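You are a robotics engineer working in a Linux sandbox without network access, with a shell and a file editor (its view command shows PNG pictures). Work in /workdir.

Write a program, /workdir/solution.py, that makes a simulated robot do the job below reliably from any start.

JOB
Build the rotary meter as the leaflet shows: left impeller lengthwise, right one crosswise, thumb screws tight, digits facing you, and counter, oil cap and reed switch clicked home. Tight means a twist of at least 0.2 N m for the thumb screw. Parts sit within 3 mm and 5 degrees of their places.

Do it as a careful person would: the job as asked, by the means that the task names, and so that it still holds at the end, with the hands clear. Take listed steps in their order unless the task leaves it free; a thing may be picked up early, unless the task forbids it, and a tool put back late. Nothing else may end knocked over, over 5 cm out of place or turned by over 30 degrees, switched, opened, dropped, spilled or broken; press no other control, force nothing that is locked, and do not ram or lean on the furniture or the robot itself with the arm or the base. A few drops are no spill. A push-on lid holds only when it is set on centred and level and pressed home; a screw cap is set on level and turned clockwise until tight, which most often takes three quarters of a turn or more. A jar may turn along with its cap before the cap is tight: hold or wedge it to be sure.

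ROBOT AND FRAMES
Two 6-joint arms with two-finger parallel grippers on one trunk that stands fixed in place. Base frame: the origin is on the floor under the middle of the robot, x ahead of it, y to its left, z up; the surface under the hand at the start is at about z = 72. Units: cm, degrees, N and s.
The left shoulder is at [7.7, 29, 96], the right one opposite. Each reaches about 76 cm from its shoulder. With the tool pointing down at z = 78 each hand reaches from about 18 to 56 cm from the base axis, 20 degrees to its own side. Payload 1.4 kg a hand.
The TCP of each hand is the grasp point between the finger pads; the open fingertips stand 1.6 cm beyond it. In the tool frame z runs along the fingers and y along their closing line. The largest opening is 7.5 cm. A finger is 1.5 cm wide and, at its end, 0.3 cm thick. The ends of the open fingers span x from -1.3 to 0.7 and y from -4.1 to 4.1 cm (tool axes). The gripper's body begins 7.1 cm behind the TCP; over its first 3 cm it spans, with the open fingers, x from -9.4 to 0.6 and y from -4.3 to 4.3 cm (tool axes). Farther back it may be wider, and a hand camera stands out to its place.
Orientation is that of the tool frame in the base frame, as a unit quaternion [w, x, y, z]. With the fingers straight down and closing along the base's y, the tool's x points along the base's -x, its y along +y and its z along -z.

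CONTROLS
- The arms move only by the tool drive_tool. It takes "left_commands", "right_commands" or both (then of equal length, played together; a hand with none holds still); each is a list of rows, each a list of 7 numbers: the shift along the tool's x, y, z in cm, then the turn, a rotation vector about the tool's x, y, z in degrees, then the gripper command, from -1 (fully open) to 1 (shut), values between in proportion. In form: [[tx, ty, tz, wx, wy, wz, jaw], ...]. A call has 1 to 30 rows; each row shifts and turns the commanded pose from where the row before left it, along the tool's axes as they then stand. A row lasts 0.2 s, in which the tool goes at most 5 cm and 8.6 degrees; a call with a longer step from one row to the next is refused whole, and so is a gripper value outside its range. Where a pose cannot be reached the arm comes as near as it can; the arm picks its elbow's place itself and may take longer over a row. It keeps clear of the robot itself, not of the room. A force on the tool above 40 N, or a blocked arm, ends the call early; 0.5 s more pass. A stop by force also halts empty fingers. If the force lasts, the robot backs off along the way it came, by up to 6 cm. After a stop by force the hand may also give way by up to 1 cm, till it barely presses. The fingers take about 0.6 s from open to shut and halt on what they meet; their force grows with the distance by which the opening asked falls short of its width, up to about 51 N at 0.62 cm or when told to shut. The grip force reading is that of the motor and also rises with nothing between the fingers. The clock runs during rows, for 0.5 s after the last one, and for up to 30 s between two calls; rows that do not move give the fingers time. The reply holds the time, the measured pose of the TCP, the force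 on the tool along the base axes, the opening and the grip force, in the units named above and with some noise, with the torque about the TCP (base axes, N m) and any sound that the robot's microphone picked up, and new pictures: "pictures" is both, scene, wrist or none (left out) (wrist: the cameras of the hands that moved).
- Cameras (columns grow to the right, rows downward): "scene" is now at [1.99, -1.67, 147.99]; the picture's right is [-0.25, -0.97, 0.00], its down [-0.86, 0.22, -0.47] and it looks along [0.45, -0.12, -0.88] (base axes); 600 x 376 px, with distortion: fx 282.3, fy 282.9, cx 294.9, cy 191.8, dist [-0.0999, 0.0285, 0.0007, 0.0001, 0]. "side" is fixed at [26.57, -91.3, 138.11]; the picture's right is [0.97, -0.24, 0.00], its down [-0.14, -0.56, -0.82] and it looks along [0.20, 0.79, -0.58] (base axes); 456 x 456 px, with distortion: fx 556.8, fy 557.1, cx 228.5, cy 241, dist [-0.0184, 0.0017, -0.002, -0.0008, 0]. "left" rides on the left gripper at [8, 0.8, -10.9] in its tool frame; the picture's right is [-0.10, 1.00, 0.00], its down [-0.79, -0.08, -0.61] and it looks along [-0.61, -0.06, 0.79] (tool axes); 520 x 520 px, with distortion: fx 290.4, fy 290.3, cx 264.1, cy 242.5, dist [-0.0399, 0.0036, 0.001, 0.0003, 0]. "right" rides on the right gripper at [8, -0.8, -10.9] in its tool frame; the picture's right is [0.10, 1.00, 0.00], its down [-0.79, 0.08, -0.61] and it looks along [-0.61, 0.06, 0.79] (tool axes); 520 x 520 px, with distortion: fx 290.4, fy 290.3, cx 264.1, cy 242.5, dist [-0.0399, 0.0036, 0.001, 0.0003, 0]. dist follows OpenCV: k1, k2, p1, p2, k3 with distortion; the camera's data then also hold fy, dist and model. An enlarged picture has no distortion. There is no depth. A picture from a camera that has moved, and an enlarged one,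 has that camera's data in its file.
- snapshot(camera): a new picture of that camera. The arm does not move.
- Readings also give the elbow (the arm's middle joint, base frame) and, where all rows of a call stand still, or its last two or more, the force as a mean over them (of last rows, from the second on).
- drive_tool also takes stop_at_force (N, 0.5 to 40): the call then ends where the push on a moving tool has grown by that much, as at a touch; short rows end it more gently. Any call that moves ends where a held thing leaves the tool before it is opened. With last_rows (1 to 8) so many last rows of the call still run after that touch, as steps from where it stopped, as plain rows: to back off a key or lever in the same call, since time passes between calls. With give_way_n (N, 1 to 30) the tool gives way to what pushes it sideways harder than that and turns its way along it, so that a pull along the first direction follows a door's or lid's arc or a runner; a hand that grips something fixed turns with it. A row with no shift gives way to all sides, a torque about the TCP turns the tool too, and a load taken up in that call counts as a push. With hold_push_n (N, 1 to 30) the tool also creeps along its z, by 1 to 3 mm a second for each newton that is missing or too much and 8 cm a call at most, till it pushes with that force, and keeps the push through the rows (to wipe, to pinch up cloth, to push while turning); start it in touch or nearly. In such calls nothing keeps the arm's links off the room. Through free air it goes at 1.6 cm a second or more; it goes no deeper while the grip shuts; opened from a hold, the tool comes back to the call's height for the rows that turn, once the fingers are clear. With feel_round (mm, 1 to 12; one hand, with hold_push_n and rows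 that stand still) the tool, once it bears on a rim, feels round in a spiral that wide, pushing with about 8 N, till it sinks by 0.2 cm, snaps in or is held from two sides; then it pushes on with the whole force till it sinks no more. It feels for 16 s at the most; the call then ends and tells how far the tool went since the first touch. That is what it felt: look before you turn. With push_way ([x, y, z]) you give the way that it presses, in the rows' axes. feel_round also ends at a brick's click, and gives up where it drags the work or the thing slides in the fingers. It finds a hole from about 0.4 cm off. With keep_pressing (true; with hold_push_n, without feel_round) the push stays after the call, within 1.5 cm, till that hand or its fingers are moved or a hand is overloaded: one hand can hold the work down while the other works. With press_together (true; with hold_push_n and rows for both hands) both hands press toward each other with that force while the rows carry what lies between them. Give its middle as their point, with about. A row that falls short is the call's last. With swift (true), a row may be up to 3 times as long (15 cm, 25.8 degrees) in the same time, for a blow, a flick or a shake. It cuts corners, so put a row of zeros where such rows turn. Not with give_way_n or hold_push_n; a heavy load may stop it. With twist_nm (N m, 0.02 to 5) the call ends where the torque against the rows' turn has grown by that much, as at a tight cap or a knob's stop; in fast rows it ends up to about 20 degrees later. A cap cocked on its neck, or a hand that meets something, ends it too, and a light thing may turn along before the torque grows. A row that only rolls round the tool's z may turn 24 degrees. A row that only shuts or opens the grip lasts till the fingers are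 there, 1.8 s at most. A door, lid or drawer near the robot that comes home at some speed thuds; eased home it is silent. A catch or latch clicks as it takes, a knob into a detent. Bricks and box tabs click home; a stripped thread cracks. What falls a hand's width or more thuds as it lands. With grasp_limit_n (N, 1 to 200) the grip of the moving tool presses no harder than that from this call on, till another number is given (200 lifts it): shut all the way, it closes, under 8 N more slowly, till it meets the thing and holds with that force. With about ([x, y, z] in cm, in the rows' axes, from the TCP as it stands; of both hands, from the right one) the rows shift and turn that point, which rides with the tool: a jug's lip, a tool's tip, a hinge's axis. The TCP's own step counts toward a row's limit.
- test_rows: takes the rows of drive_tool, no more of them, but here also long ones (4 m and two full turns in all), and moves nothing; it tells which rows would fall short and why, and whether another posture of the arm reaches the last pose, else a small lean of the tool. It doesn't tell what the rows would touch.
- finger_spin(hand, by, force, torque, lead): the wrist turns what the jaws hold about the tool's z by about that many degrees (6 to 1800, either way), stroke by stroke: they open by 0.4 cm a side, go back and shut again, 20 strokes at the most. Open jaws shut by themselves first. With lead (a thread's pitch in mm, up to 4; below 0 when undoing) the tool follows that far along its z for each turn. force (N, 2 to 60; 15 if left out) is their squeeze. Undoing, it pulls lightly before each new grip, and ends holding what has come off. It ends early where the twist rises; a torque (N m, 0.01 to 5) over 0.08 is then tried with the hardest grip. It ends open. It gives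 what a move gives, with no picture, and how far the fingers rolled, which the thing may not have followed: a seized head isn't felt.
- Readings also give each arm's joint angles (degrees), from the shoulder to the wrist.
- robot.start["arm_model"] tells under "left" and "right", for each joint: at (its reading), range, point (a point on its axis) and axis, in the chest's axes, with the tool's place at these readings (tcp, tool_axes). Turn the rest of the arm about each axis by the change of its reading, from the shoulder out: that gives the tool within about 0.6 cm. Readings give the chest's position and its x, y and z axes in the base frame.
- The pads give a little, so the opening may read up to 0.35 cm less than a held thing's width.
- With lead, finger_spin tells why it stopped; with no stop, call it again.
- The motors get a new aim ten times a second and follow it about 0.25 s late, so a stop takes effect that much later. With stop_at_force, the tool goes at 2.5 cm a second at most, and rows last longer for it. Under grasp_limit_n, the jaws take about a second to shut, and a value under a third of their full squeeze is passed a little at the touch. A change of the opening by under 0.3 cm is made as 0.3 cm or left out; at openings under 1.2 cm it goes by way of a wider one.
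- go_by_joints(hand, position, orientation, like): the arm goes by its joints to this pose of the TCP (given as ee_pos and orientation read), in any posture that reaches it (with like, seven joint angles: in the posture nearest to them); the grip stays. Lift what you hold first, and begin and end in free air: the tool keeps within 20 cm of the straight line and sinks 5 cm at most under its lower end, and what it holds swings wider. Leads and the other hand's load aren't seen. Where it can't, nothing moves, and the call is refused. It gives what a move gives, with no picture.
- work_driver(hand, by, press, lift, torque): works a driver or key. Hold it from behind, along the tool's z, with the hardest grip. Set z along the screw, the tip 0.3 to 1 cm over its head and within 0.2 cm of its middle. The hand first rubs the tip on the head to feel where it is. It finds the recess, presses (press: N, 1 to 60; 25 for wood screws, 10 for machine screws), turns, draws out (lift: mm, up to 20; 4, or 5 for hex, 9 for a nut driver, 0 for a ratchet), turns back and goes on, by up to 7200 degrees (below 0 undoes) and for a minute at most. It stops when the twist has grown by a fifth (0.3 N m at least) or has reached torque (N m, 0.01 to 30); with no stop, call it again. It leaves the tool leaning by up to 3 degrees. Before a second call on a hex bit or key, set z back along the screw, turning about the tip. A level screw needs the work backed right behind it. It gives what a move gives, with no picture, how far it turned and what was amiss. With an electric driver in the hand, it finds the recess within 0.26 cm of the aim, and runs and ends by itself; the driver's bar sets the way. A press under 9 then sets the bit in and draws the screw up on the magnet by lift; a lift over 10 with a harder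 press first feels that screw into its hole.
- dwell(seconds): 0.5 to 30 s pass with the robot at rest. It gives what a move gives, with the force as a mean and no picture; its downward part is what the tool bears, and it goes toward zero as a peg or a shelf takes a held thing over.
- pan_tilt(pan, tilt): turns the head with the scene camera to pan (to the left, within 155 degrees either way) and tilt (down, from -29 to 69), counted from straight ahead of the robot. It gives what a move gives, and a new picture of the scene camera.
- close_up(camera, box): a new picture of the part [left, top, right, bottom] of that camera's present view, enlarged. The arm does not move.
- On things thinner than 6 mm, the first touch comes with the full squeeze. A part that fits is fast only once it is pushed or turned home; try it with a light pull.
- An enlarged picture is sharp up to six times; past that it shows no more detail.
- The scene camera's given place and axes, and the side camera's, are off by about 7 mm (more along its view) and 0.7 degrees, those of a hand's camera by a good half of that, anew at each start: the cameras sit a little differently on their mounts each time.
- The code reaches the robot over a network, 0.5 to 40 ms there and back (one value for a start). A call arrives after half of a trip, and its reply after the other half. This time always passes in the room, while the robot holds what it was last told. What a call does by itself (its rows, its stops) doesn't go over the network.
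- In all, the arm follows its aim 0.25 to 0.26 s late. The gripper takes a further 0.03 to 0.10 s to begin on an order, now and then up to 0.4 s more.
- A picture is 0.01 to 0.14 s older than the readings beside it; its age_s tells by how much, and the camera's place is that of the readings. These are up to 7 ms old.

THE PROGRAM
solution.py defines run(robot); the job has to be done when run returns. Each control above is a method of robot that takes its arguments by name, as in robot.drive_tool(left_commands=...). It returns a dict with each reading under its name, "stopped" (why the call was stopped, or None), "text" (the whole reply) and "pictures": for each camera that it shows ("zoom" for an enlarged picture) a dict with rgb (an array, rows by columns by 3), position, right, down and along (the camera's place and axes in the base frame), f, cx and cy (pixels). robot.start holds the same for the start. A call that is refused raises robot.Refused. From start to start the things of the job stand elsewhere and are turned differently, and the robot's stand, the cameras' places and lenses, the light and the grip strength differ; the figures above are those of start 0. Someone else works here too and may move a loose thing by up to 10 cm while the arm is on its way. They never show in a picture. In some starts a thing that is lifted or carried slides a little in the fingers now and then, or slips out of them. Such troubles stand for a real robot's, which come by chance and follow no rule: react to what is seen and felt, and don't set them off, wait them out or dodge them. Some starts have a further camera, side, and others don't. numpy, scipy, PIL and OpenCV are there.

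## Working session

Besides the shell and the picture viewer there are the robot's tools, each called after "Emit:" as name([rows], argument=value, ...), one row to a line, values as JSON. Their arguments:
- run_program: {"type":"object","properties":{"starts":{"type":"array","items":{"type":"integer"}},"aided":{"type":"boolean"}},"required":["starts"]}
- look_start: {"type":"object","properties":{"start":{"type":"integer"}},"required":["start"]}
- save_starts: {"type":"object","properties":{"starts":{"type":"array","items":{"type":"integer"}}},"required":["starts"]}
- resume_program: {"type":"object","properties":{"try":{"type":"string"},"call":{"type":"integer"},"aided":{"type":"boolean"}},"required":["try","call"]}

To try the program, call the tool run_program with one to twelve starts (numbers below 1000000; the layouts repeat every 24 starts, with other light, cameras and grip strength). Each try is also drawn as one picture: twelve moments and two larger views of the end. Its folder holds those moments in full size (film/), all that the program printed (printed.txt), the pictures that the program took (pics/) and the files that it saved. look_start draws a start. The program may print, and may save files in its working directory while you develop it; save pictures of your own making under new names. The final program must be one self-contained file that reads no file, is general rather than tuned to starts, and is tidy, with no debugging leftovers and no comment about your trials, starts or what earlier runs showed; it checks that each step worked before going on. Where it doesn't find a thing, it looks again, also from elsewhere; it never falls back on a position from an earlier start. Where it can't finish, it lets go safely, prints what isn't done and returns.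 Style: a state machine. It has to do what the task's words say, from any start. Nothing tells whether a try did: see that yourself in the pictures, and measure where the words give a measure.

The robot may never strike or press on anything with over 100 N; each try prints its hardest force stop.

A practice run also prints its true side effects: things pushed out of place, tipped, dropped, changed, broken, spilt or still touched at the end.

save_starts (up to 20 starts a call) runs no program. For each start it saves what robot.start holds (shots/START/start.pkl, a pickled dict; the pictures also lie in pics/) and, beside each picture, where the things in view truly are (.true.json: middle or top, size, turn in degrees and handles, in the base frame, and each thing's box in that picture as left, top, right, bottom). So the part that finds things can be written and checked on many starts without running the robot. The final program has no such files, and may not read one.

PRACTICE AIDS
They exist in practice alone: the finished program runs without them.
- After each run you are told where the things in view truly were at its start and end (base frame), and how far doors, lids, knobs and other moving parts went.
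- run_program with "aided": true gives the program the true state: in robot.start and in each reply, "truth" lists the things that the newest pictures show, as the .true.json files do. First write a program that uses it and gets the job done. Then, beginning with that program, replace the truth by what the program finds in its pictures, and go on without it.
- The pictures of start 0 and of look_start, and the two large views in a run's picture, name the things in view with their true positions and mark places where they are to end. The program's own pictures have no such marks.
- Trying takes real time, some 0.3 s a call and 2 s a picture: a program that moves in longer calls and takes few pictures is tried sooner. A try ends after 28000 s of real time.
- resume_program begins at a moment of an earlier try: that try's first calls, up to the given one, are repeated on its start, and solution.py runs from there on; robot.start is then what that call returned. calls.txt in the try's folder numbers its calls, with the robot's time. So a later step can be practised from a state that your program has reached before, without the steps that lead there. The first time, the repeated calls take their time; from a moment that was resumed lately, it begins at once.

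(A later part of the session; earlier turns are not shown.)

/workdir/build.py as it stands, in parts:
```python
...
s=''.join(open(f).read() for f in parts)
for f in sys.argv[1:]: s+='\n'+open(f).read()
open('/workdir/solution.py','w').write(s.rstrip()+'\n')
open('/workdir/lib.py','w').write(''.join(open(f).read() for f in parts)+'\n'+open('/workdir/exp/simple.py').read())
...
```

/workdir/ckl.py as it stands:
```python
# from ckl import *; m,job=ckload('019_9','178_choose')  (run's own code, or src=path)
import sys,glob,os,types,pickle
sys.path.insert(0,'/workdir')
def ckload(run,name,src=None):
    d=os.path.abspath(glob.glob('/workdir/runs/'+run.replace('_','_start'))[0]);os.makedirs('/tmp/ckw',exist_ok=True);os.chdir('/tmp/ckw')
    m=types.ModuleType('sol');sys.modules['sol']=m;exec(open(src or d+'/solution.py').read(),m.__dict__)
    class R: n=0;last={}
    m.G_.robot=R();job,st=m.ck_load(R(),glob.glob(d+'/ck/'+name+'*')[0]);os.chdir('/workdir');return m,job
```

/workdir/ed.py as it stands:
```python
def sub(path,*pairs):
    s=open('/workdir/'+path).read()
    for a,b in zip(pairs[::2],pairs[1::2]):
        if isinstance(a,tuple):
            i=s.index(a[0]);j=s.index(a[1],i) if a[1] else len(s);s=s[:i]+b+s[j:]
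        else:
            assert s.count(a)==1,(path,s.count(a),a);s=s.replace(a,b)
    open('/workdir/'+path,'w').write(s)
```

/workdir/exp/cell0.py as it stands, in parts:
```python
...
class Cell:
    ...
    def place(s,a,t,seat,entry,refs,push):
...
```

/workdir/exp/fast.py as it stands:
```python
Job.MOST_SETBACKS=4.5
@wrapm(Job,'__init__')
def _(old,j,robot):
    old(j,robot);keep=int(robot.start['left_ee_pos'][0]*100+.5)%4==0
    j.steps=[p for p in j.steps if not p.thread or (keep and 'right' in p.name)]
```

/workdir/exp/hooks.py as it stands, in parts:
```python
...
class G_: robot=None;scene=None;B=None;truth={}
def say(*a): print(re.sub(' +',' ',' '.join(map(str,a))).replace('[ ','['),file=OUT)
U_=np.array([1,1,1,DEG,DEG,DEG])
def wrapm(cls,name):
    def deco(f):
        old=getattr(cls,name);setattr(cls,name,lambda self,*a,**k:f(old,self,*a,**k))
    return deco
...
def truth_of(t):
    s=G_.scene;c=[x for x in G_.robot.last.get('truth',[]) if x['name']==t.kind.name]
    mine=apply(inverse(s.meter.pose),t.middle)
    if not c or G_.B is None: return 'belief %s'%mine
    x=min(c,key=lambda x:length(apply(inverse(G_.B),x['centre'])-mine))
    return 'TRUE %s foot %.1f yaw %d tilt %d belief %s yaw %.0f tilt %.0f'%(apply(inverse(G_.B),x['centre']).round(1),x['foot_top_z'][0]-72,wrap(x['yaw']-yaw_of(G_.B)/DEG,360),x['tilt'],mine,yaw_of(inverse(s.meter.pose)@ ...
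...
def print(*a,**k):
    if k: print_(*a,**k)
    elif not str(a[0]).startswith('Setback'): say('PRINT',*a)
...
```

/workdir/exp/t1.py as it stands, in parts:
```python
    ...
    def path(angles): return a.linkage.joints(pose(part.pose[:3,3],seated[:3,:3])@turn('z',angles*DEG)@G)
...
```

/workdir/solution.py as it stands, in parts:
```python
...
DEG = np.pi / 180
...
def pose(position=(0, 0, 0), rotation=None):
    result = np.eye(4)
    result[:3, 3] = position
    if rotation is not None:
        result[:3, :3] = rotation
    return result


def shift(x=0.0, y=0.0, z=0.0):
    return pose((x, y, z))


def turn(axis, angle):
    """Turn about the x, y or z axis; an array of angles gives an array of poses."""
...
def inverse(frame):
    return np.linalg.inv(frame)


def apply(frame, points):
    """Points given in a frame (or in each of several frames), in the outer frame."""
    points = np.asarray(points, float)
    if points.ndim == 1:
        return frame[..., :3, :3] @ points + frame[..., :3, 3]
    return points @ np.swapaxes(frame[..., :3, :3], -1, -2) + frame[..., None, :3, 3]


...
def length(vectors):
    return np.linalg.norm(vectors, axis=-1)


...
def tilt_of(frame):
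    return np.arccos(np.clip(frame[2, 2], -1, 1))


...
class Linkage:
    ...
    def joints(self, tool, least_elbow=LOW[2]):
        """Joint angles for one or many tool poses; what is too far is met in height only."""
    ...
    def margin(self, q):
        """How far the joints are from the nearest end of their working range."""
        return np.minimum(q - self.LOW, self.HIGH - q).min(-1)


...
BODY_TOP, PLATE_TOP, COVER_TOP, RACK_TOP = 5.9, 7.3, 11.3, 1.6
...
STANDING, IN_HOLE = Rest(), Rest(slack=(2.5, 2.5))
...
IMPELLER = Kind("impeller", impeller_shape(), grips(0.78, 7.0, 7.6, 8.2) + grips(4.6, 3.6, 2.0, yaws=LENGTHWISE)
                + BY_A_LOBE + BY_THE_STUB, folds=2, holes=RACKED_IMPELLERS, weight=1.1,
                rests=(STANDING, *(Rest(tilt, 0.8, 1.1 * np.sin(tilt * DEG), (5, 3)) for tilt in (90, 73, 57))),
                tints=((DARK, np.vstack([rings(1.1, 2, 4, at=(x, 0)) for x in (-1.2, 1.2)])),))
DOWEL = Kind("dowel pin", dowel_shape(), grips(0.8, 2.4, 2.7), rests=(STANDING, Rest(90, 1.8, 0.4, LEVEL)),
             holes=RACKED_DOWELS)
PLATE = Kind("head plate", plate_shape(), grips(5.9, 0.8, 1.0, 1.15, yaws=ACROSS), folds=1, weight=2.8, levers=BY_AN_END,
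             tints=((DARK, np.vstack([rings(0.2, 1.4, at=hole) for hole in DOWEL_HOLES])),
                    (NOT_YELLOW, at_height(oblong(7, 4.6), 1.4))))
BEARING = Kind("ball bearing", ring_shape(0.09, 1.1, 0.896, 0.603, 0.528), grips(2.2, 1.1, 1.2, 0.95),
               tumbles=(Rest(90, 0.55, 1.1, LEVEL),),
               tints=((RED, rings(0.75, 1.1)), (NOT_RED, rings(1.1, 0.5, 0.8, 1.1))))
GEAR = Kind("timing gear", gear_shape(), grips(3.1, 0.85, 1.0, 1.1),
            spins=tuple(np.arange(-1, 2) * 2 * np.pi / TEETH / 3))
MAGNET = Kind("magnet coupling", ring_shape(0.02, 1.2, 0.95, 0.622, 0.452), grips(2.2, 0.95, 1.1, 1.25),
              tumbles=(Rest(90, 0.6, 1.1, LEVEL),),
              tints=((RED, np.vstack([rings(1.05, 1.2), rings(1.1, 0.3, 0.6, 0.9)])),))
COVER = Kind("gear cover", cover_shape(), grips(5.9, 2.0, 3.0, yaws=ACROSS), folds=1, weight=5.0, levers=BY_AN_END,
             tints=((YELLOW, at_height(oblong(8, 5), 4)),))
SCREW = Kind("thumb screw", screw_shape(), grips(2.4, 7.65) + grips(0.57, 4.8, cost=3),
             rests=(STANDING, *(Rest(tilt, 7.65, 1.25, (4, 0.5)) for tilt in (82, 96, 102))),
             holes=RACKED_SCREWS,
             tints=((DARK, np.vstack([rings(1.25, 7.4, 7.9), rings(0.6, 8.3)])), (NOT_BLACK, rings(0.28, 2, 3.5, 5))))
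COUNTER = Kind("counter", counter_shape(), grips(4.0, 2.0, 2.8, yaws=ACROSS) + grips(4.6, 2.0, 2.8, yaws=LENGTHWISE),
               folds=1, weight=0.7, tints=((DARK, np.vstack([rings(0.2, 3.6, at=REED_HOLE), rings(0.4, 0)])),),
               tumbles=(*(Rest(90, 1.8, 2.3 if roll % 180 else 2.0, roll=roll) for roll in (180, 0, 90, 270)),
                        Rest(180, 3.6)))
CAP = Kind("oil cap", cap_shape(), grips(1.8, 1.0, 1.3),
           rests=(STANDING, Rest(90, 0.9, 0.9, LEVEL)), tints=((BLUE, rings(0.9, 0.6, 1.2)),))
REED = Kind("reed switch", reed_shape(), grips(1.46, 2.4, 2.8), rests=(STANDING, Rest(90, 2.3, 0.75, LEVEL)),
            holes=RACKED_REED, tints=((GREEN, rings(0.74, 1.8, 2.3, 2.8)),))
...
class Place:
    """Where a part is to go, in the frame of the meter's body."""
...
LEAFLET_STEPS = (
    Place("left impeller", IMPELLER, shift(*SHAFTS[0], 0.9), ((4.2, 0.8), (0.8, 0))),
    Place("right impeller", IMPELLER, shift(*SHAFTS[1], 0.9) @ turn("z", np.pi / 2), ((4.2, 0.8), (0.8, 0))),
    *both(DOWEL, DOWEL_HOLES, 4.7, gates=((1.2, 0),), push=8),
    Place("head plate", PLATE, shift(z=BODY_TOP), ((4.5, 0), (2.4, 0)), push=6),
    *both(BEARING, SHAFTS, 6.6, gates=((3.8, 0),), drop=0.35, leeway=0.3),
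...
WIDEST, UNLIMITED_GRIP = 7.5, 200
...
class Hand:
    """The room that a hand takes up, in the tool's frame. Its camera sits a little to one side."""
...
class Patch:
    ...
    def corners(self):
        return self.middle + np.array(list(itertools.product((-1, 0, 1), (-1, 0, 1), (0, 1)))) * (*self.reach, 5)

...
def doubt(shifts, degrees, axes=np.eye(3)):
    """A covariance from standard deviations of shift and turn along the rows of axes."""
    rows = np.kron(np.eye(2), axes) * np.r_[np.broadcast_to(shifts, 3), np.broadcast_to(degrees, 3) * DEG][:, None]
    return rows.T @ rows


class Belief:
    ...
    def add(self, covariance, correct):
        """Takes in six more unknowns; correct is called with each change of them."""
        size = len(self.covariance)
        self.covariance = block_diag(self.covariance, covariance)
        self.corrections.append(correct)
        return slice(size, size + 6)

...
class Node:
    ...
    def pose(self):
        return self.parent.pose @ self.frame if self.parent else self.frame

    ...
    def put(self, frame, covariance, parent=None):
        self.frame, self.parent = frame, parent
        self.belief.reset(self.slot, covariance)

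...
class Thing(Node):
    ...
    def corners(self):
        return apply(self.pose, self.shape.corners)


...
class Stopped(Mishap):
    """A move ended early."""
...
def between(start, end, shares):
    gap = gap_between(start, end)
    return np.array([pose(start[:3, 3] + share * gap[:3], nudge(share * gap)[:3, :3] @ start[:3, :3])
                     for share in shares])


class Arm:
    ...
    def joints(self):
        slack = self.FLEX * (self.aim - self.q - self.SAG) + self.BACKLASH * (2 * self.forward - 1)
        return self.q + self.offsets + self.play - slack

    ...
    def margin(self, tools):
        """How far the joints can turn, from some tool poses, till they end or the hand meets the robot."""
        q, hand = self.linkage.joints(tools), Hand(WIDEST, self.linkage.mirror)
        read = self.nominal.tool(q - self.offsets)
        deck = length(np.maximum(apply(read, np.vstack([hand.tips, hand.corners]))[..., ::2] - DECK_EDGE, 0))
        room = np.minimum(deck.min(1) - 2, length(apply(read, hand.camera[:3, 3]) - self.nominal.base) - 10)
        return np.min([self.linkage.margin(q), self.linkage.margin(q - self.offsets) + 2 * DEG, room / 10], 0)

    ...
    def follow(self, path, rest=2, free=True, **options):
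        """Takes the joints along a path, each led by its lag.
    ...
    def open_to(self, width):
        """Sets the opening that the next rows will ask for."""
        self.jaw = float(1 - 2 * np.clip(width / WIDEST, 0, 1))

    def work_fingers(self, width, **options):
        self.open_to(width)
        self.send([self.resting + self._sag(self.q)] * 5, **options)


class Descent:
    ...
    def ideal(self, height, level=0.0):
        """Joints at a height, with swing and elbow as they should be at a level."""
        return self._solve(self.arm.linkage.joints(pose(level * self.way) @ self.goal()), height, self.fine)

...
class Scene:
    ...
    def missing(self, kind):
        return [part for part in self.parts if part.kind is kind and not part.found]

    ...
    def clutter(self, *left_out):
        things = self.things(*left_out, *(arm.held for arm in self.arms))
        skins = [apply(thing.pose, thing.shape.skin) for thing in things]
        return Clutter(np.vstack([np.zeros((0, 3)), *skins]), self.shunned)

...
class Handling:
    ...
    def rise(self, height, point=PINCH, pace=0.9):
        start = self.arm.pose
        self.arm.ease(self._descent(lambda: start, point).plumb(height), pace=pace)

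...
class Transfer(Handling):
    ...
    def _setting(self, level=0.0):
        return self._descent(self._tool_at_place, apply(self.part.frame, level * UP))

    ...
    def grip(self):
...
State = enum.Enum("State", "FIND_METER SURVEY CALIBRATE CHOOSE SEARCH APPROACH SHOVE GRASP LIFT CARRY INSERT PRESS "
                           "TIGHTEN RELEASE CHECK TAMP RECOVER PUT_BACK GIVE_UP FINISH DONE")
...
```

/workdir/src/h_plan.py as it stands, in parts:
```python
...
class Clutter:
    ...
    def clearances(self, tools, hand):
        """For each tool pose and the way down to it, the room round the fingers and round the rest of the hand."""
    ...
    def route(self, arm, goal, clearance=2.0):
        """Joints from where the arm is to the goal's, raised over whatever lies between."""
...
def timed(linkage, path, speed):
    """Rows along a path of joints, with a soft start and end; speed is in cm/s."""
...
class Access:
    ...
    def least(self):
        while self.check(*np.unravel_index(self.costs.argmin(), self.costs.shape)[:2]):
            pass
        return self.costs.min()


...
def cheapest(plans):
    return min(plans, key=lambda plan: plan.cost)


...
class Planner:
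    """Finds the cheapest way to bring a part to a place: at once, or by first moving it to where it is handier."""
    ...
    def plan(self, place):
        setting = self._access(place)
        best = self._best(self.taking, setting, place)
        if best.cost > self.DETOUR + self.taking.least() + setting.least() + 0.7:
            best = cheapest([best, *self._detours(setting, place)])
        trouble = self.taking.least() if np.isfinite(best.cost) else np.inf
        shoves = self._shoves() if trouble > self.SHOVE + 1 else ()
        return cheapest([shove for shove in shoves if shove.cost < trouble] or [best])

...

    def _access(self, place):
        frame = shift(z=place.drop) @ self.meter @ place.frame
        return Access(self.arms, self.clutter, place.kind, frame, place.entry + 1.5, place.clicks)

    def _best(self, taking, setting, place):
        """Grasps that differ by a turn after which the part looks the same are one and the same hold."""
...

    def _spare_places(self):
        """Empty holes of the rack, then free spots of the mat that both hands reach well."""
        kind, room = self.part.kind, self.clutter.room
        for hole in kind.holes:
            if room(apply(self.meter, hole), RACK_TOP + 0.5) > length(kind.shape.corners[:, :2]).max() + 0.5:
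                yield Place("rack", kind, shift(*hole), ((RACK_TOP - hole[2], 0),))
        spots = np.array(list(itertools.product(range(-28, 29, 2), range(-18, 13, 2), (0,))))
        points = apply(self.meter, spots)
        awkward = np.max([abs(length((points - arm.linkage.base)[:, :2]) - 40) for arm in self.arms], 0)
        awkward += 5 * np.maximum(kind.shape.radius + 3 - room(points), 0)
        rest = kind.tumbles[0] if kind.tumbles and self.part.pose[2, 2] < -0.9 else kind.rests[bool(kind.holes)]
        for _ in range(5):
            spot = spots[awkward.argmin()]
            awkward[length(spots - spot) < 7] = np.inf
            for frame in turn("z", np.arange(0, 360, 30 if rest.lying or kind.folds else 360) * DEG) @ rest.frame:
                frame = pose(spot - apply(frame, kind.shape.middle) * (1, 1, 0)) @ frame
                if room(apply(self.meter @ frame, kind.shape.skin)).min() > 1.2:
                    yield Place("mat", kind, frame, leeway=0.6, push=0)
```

```bash
cd /workdir && cat > /tmp/e.py <<'E'
from ed import sub
sub('src/h_plan.py',
'''        trouble = self.taking.least() if''','''        if best.cost > 4 * self.DETOUR and self.part.pose[2, 2] < 0.5:
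            best = cheapest([best, *self._turnings(setting, place)])
        trouble = self.taking.least() if''',
'''    def _access(self, place):''','''    def _turnings(self, setting, place):
        """Ways to lay a fallen part down anew, so that it can be stood up from there."""
        standing = [self._access(spare) for spare in itertools.islice(self._mat_places([STANDING]), 24)]
        onward = [2 * self.DETOUR + self._best(upright, setting, place).cost for upright in standing]
        for spare in itertools.islice(self._mat_places(self.part.kind.tumbles), 120):
            resting = self._access(spare)
            turning = self._best(self.taking, resting, spare)
            if standing and np.isfinite(turning.cost):
                turning.cost += np.add(onward, [self._best(resting, upright, place).cost for upright in standing]).min()
                yield turning

    def _access(self, place):''',
('    def _spare_places(self):','        spots = np.array(list(itertools.product(range(-28'),
'''    def _spare_places(self):
        """Empty holes of the rack, then the mat, on which the slender parts are laid down."""
        kind = self.part.kind
        girth = length(kind.shape.corners[:, :2]).max()
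        for hole in kind.holes:
            if self.clutter.room(apply(self.meter, hole), RACK_TOP + 0.5) > girth + 0.5:
                yield Place("rack", kind, shift(*hole), ((RACK_TOP - hole[2], 0),))
        yield from self._mat_places([kind.rests[bool(kind.holes)]])

    def _mat_places(self, rests):
        """Free spots that both hands reach well."""
        kind, room = self.part.kind, self.clutter.room
''',
('        rest = kind.tumbles[0] if','                frame = pose(spot - apply'),
'''        frames = [turn("z", yaw * DEG) @ rest.frame
                  for rest in rests for yaw in range(0, 360, 30 if rest.lying or kind.folds else 360)]
        for _ in range(5):
            spot = spots[awkward.argmin()]
            awkward[length(spots - spot) < 7] = np.inf
            for frame in frames:
''')
E
PYTHONPATH=/workdir python3 /tmp/e.py; python3 build.py devlog.py exp/simple.py exp/hooks.py exp/ck.py; tail -32 src/h_plan.py
cat > /tmp/t.py <<'E'
from ckl import *
import time,numpy as np
m,job=ckload('030_105','645','/workdir/solution.py');s=job.scene
rng=np.random.default_rng(int(sys.argv[1]))
def desc(pl): return '%s %s c%.1f w%.1f h%.1f p%d/%d'%(pl.place.name[-8:],pl.arm.side[0],pl.cost,pl.grip.width,pl.grip.frame[2,3],180-m.tilt_of(pl.part.pose@pl.grasp)/m.DEG,180-m.tilt_of(s.meter.pose@pl.place.frame@pl.spin@pl.grasp)/m.DEG)
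def test(p,place,rests):
  for i,r in enumerate(rests):
    while True:
        p.put(m.shift(rng.uniform(-10,25),rng.uniform(-15,5))@m.turn('z',rng.uniform(0,6.3))@r.frame,m.doubt(.1,1),s.meter);p.found=True
        if s.clutter(p).room(m.apply(p.pose,p.shape.skin)).min()>.3: break
    out=[];t=time.time()
    for k in range(5):
        pl=m.Planner(s.arms,s.clutter(p),s.meter.pose,p).plan(place);out.append(desc(pl))
        if pl.place is place: break
        p.put(pl.place.frame@pl.spin,m.doubt(.1,1),s.meter)
    print(i,'%.0fs'%(time.time()-t),' | '.join(out),flush=True)
test(s.missing(m.COUNTER)[0],m.COUNTER_PLACE,m.COUNTER.tumbles)
import glob,os
for kind in ('BEARING','MAGNET'):
  for f in sorted(glob.glob('/workdir/runs/030_start97/ck/*choose*'),key=lambda f:int(os.path.basename(f).split('_')[0])):
    m,job=ckload('030_97',os.path.basename(f),'/workdir/solution.py');s=job.scene
    if job.steps[0].kind is getattr(m,kind): break
  k=job.steps[0].kind;test([p for p in s.parts if p.kind is k][0],job.steps[0],k.tumbles*3)
E
for i in 1 2; do ./py /tmp/t.py $i > /tmp/o$i.txt 2>&1 & done; wait; cat /tmp/o[12].txt
```

```text
                break
        first, last = (costs[side, row, :, phase].argmin() * period + phase for costs in ends)
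        return Plan(total.min(), self.arms[side], self.part, self.grasps.frames[row, first], self.grasps.grips[row],
                    place, turn("z", (YAWS[last] - YAWS[first]) * DEG), taking.skew)

    def _spare_places(self):
        """Empty holes of the rack, then the mat, on which the slender parts are laid down."""
        kind = self.part.kind
        girth = length(kind.shape.corners[:, :2]).max()
        for hole in kind.holes:
            if self.clutter.room(apply(self.meter, hole), RACK_TOP + 0.5) > girth + 0.5:
                yield Place("rack", kind, shift(*hole), ((RACK_TOP - hole[2], 0),))
        yield from self._mat_places([kind.rests[bool(kind.holes)]])

    def _mat_places(self, rests):
        """Free spots that both hands reach well."""
        kind, room = self.part.kind, self.clutter.room
        spots = np.array(list(itertools.product(range(-28, 29, 2), range(-18, 13, 2), (0,))))
        points = apply(self.meter, spots)
        awkward = np.max([abs(length((points - arm.linkage.base)[:, :2]) - 40) for arm in self.arms], 0)
        awkward += 5 * np.maximum(kind.shape.radius + 3 - room(points), 0)
        frames = [turn("z", yaw * DEG) @ rest.frame
                  for rest in rests for yaw in range(0, 360, 30 if rest.lying or kind.folds else 360)]
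        for _ in range(5):
            spot = spots[awkward.argmin()]
            awkward[length(spots - spot) < 7] = np.inf
            for frame in frames:
                frame = pose(spot - apply(frame, kind.shape.middle) * (1, 1, 0)) @ frame
                if room(apply(self.meter @ frame, kind.shape.skin)).min() > 1.2:
                    yield Place("mat", kind, frame, leeway=0.6, push=0)


0 4s mat l c10.3 w4.6 h2.0 p30/29 | mat r c6.7 w4.6 h2.8 p50/39 | counter l c0.5 w4.0 h2.0 p4/4
1 5s mat l c11.7 w4.6 h2.0 p10/9 | mat l c6.2 w4.6 h2.8 p35/54 | counter l c0.5 w4.0 h2.0 p4/4
2 4s mat l c42.1 w4.0 h2.8 p29/30 | mat l c6.2 w4.0 h2.8 p50/40 | counter l c0.5 w4.0 h2.0 p4/4
3 1s counter l c8.5 w4.0 h2.8 p20/69
4 5s mat l c13.4 w4.0 h2.0 p50/40 | mat l c6.2 w4.0 h2.8 p49/40 | counter l c0.5 w4.0 h2.0 p4/4
0 15s  bearing r c26.8 w2.2 h1.2 p33/74
1 20s mat r c84.7 w2.2 h0.9 p41/40 |  bearing l c7.8 w2.2 h1.2 p29/59
2 20s mat r c80.6 w2.2 h1.1 p9/10 |  bearing l c7.6 w2.2 h1.2 p30/59
0 13s mat r c44.6 w2.2 h0.9 p39/40 | coupling l c2.6 w2.2 h0.9 p24/64
1 1s coupling r c2.7 w2.2 h0.9 p34/54
2 1s coupling r c2.5 w2.2 h0.9 p29/59
0 1s mat l c6.8 w4.6 h2.8 p49/40 | counter l c0.5 w4.0 h2.0 p4/4
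1 1s mat l c7.0 w4.6 h2.8 p35/54 | counter l c0.5 w4.0 h2.0 p4/4
2 4s mat l c13.2 w4.0 h2.0 p5/5 | mat l c6.2 w4.0 h2.8 p50/40 | counter l c0.5 w4.0 h2.0 p4/4
3 3s mat l c14.1 w4.0 h2.0 p14/15 | counter l c4.0 w4.0 h2.0 p35/54
4 5s mat l c15.2 w4.6 h2.0 p49/40 | mat l c6.1 w4.6 h2.8 p49/40 | counter l c0.5 w4.0 h2.0 p4/4
0 22s mat r c84.3 w2.2 h0.9 p40/40 |  bearing l c7.8 w2.2 h1.2 p29/59
1 18s  bearing r c13.5 w2.2 h1.2 p35/59
2 14s  bearing r c26.7 w2.2 h1.2 p24/74
0 1s coupling r c3.8 w2.2 h0.9 p17/74
1 1s coupling r c3.2 w2.2 h0.9 p17/74
2 1s coupling r c2.7 w2.2 h0.9 p40/49
```

```bash
cd /workdir && cat > /tmp/e.py <<'E'
from ed import sub
sub('src/h_plan.py','''        if best.cost > 4 * self.DETOUR and self.part.pose[2, 2] < 0.5:''','''        if best.cost > 4 * self.DETOUR and self.part.kind.tumbles and self.part.pose[2, 2] < 0.5:''')
E
PYTHONPATH=/workdir python3 /tmp/e.py
cat > exp/drop.py <<'E'
@wrapm(Job,'__init__')
def _(old,j,robot):
    old(j,robot);r=G_.rng=np.random.default_rng(int(robot.start['left_ee_pos'][1]*100+5000))
    pool=[IMPELLER,DOWEL,PLATE,BEARING,GEAR,MAGNET,COVER,SCREW,CAP,REED]
    G_.drops={pool[i]:0 for i in r.choice(10,3,replace=False)};G_.drops[COUNTER]=50
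    if r.random()<.4: G_.drops[(BEARING,MAGNET)[r.integers(2)]]=60
    say('DROPS',[(k.name,v) for k,v in G_.drops.items()])
@wrapm(Transfer,'carry')
def _(old,t):
    if t.part.kind not in G_.drops or t.place not in LEAFLET_STEPS: return old(t)
    tilt=G_.drops.pop(t.part.kind);a=t.arm;pl=t.place
    if tilt:
        t.rise(3.5);P=a.pose;c=pose(t.part.middle);C=t.scene.clutter()
        T=np.array([c@turn('z',y)@turn('x',tilt*DEG)@turn('z',-y)@inverse(c)@P for y in G_.rng.uniform(0,6.3,30)])
        ok=(a.margin(T)>5*DEG)&(np.minimum(*C.clearances(T,Hand(WIDEST)))>1.5)
        if not ok.any(): return old(t)
        a.follow(timed(a.linkage,a.linkage.joints(np.array([P,*between(P,T[ok][0],np.linspace(.05,1,20))])),10))
        a.work_fingers(WIDEST)
    else:
        path=t.scene.clutter().route(a,t._setting().ideal(pl.clear+2,pl.entry/2));k=int(G_.rng.integers(2,7))
        a.follow(path[:k],rest=0,free=False);a.open_to(t.width+2);a.follow(path[k:k+3],rest=0,free=False)
    raise Stopped('TEST DROP %s %d %s'%(t.part.kind.name,tilt,truth_of(t.part)))
@wrapm(Job,'give_up')
def _(old,j):
    old(j);say('PRINT skipped',j.steps.pop(0).name);j.setbacks=0
    return State.CHOOSE if j.steps else State.FINISH
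E
python3 build.py devlog.py exp/simple.py exp/hooks.py exp/ck.py exp/fast.py exp/drop.py; python3 -c "import ast;ast.parse(open('solution.py').read())"; ls runs | sed 's/.*start//' | sort -n | uniq | tr '\n' ' '; awk 'length>120{print FILENAME":"FNR": "length}' src/*.py
```

```text
0 1 2 3 4 5 6 7 8 9 10 11 12 13 14 15 16 17 18 19 20 21 22 23 24 25 26 27 29 30 31 32 33 34 36 38 42 43 49 51 52 56 58 60 78 83 85 86 87 88 89 90 92 93 94 95 96 97 98 99 104 105 106 108 110 115 116 117 src/d_parts.py:192: 121
src/d_parts.py:209: 121
src/e_picture.py:101: 121
```

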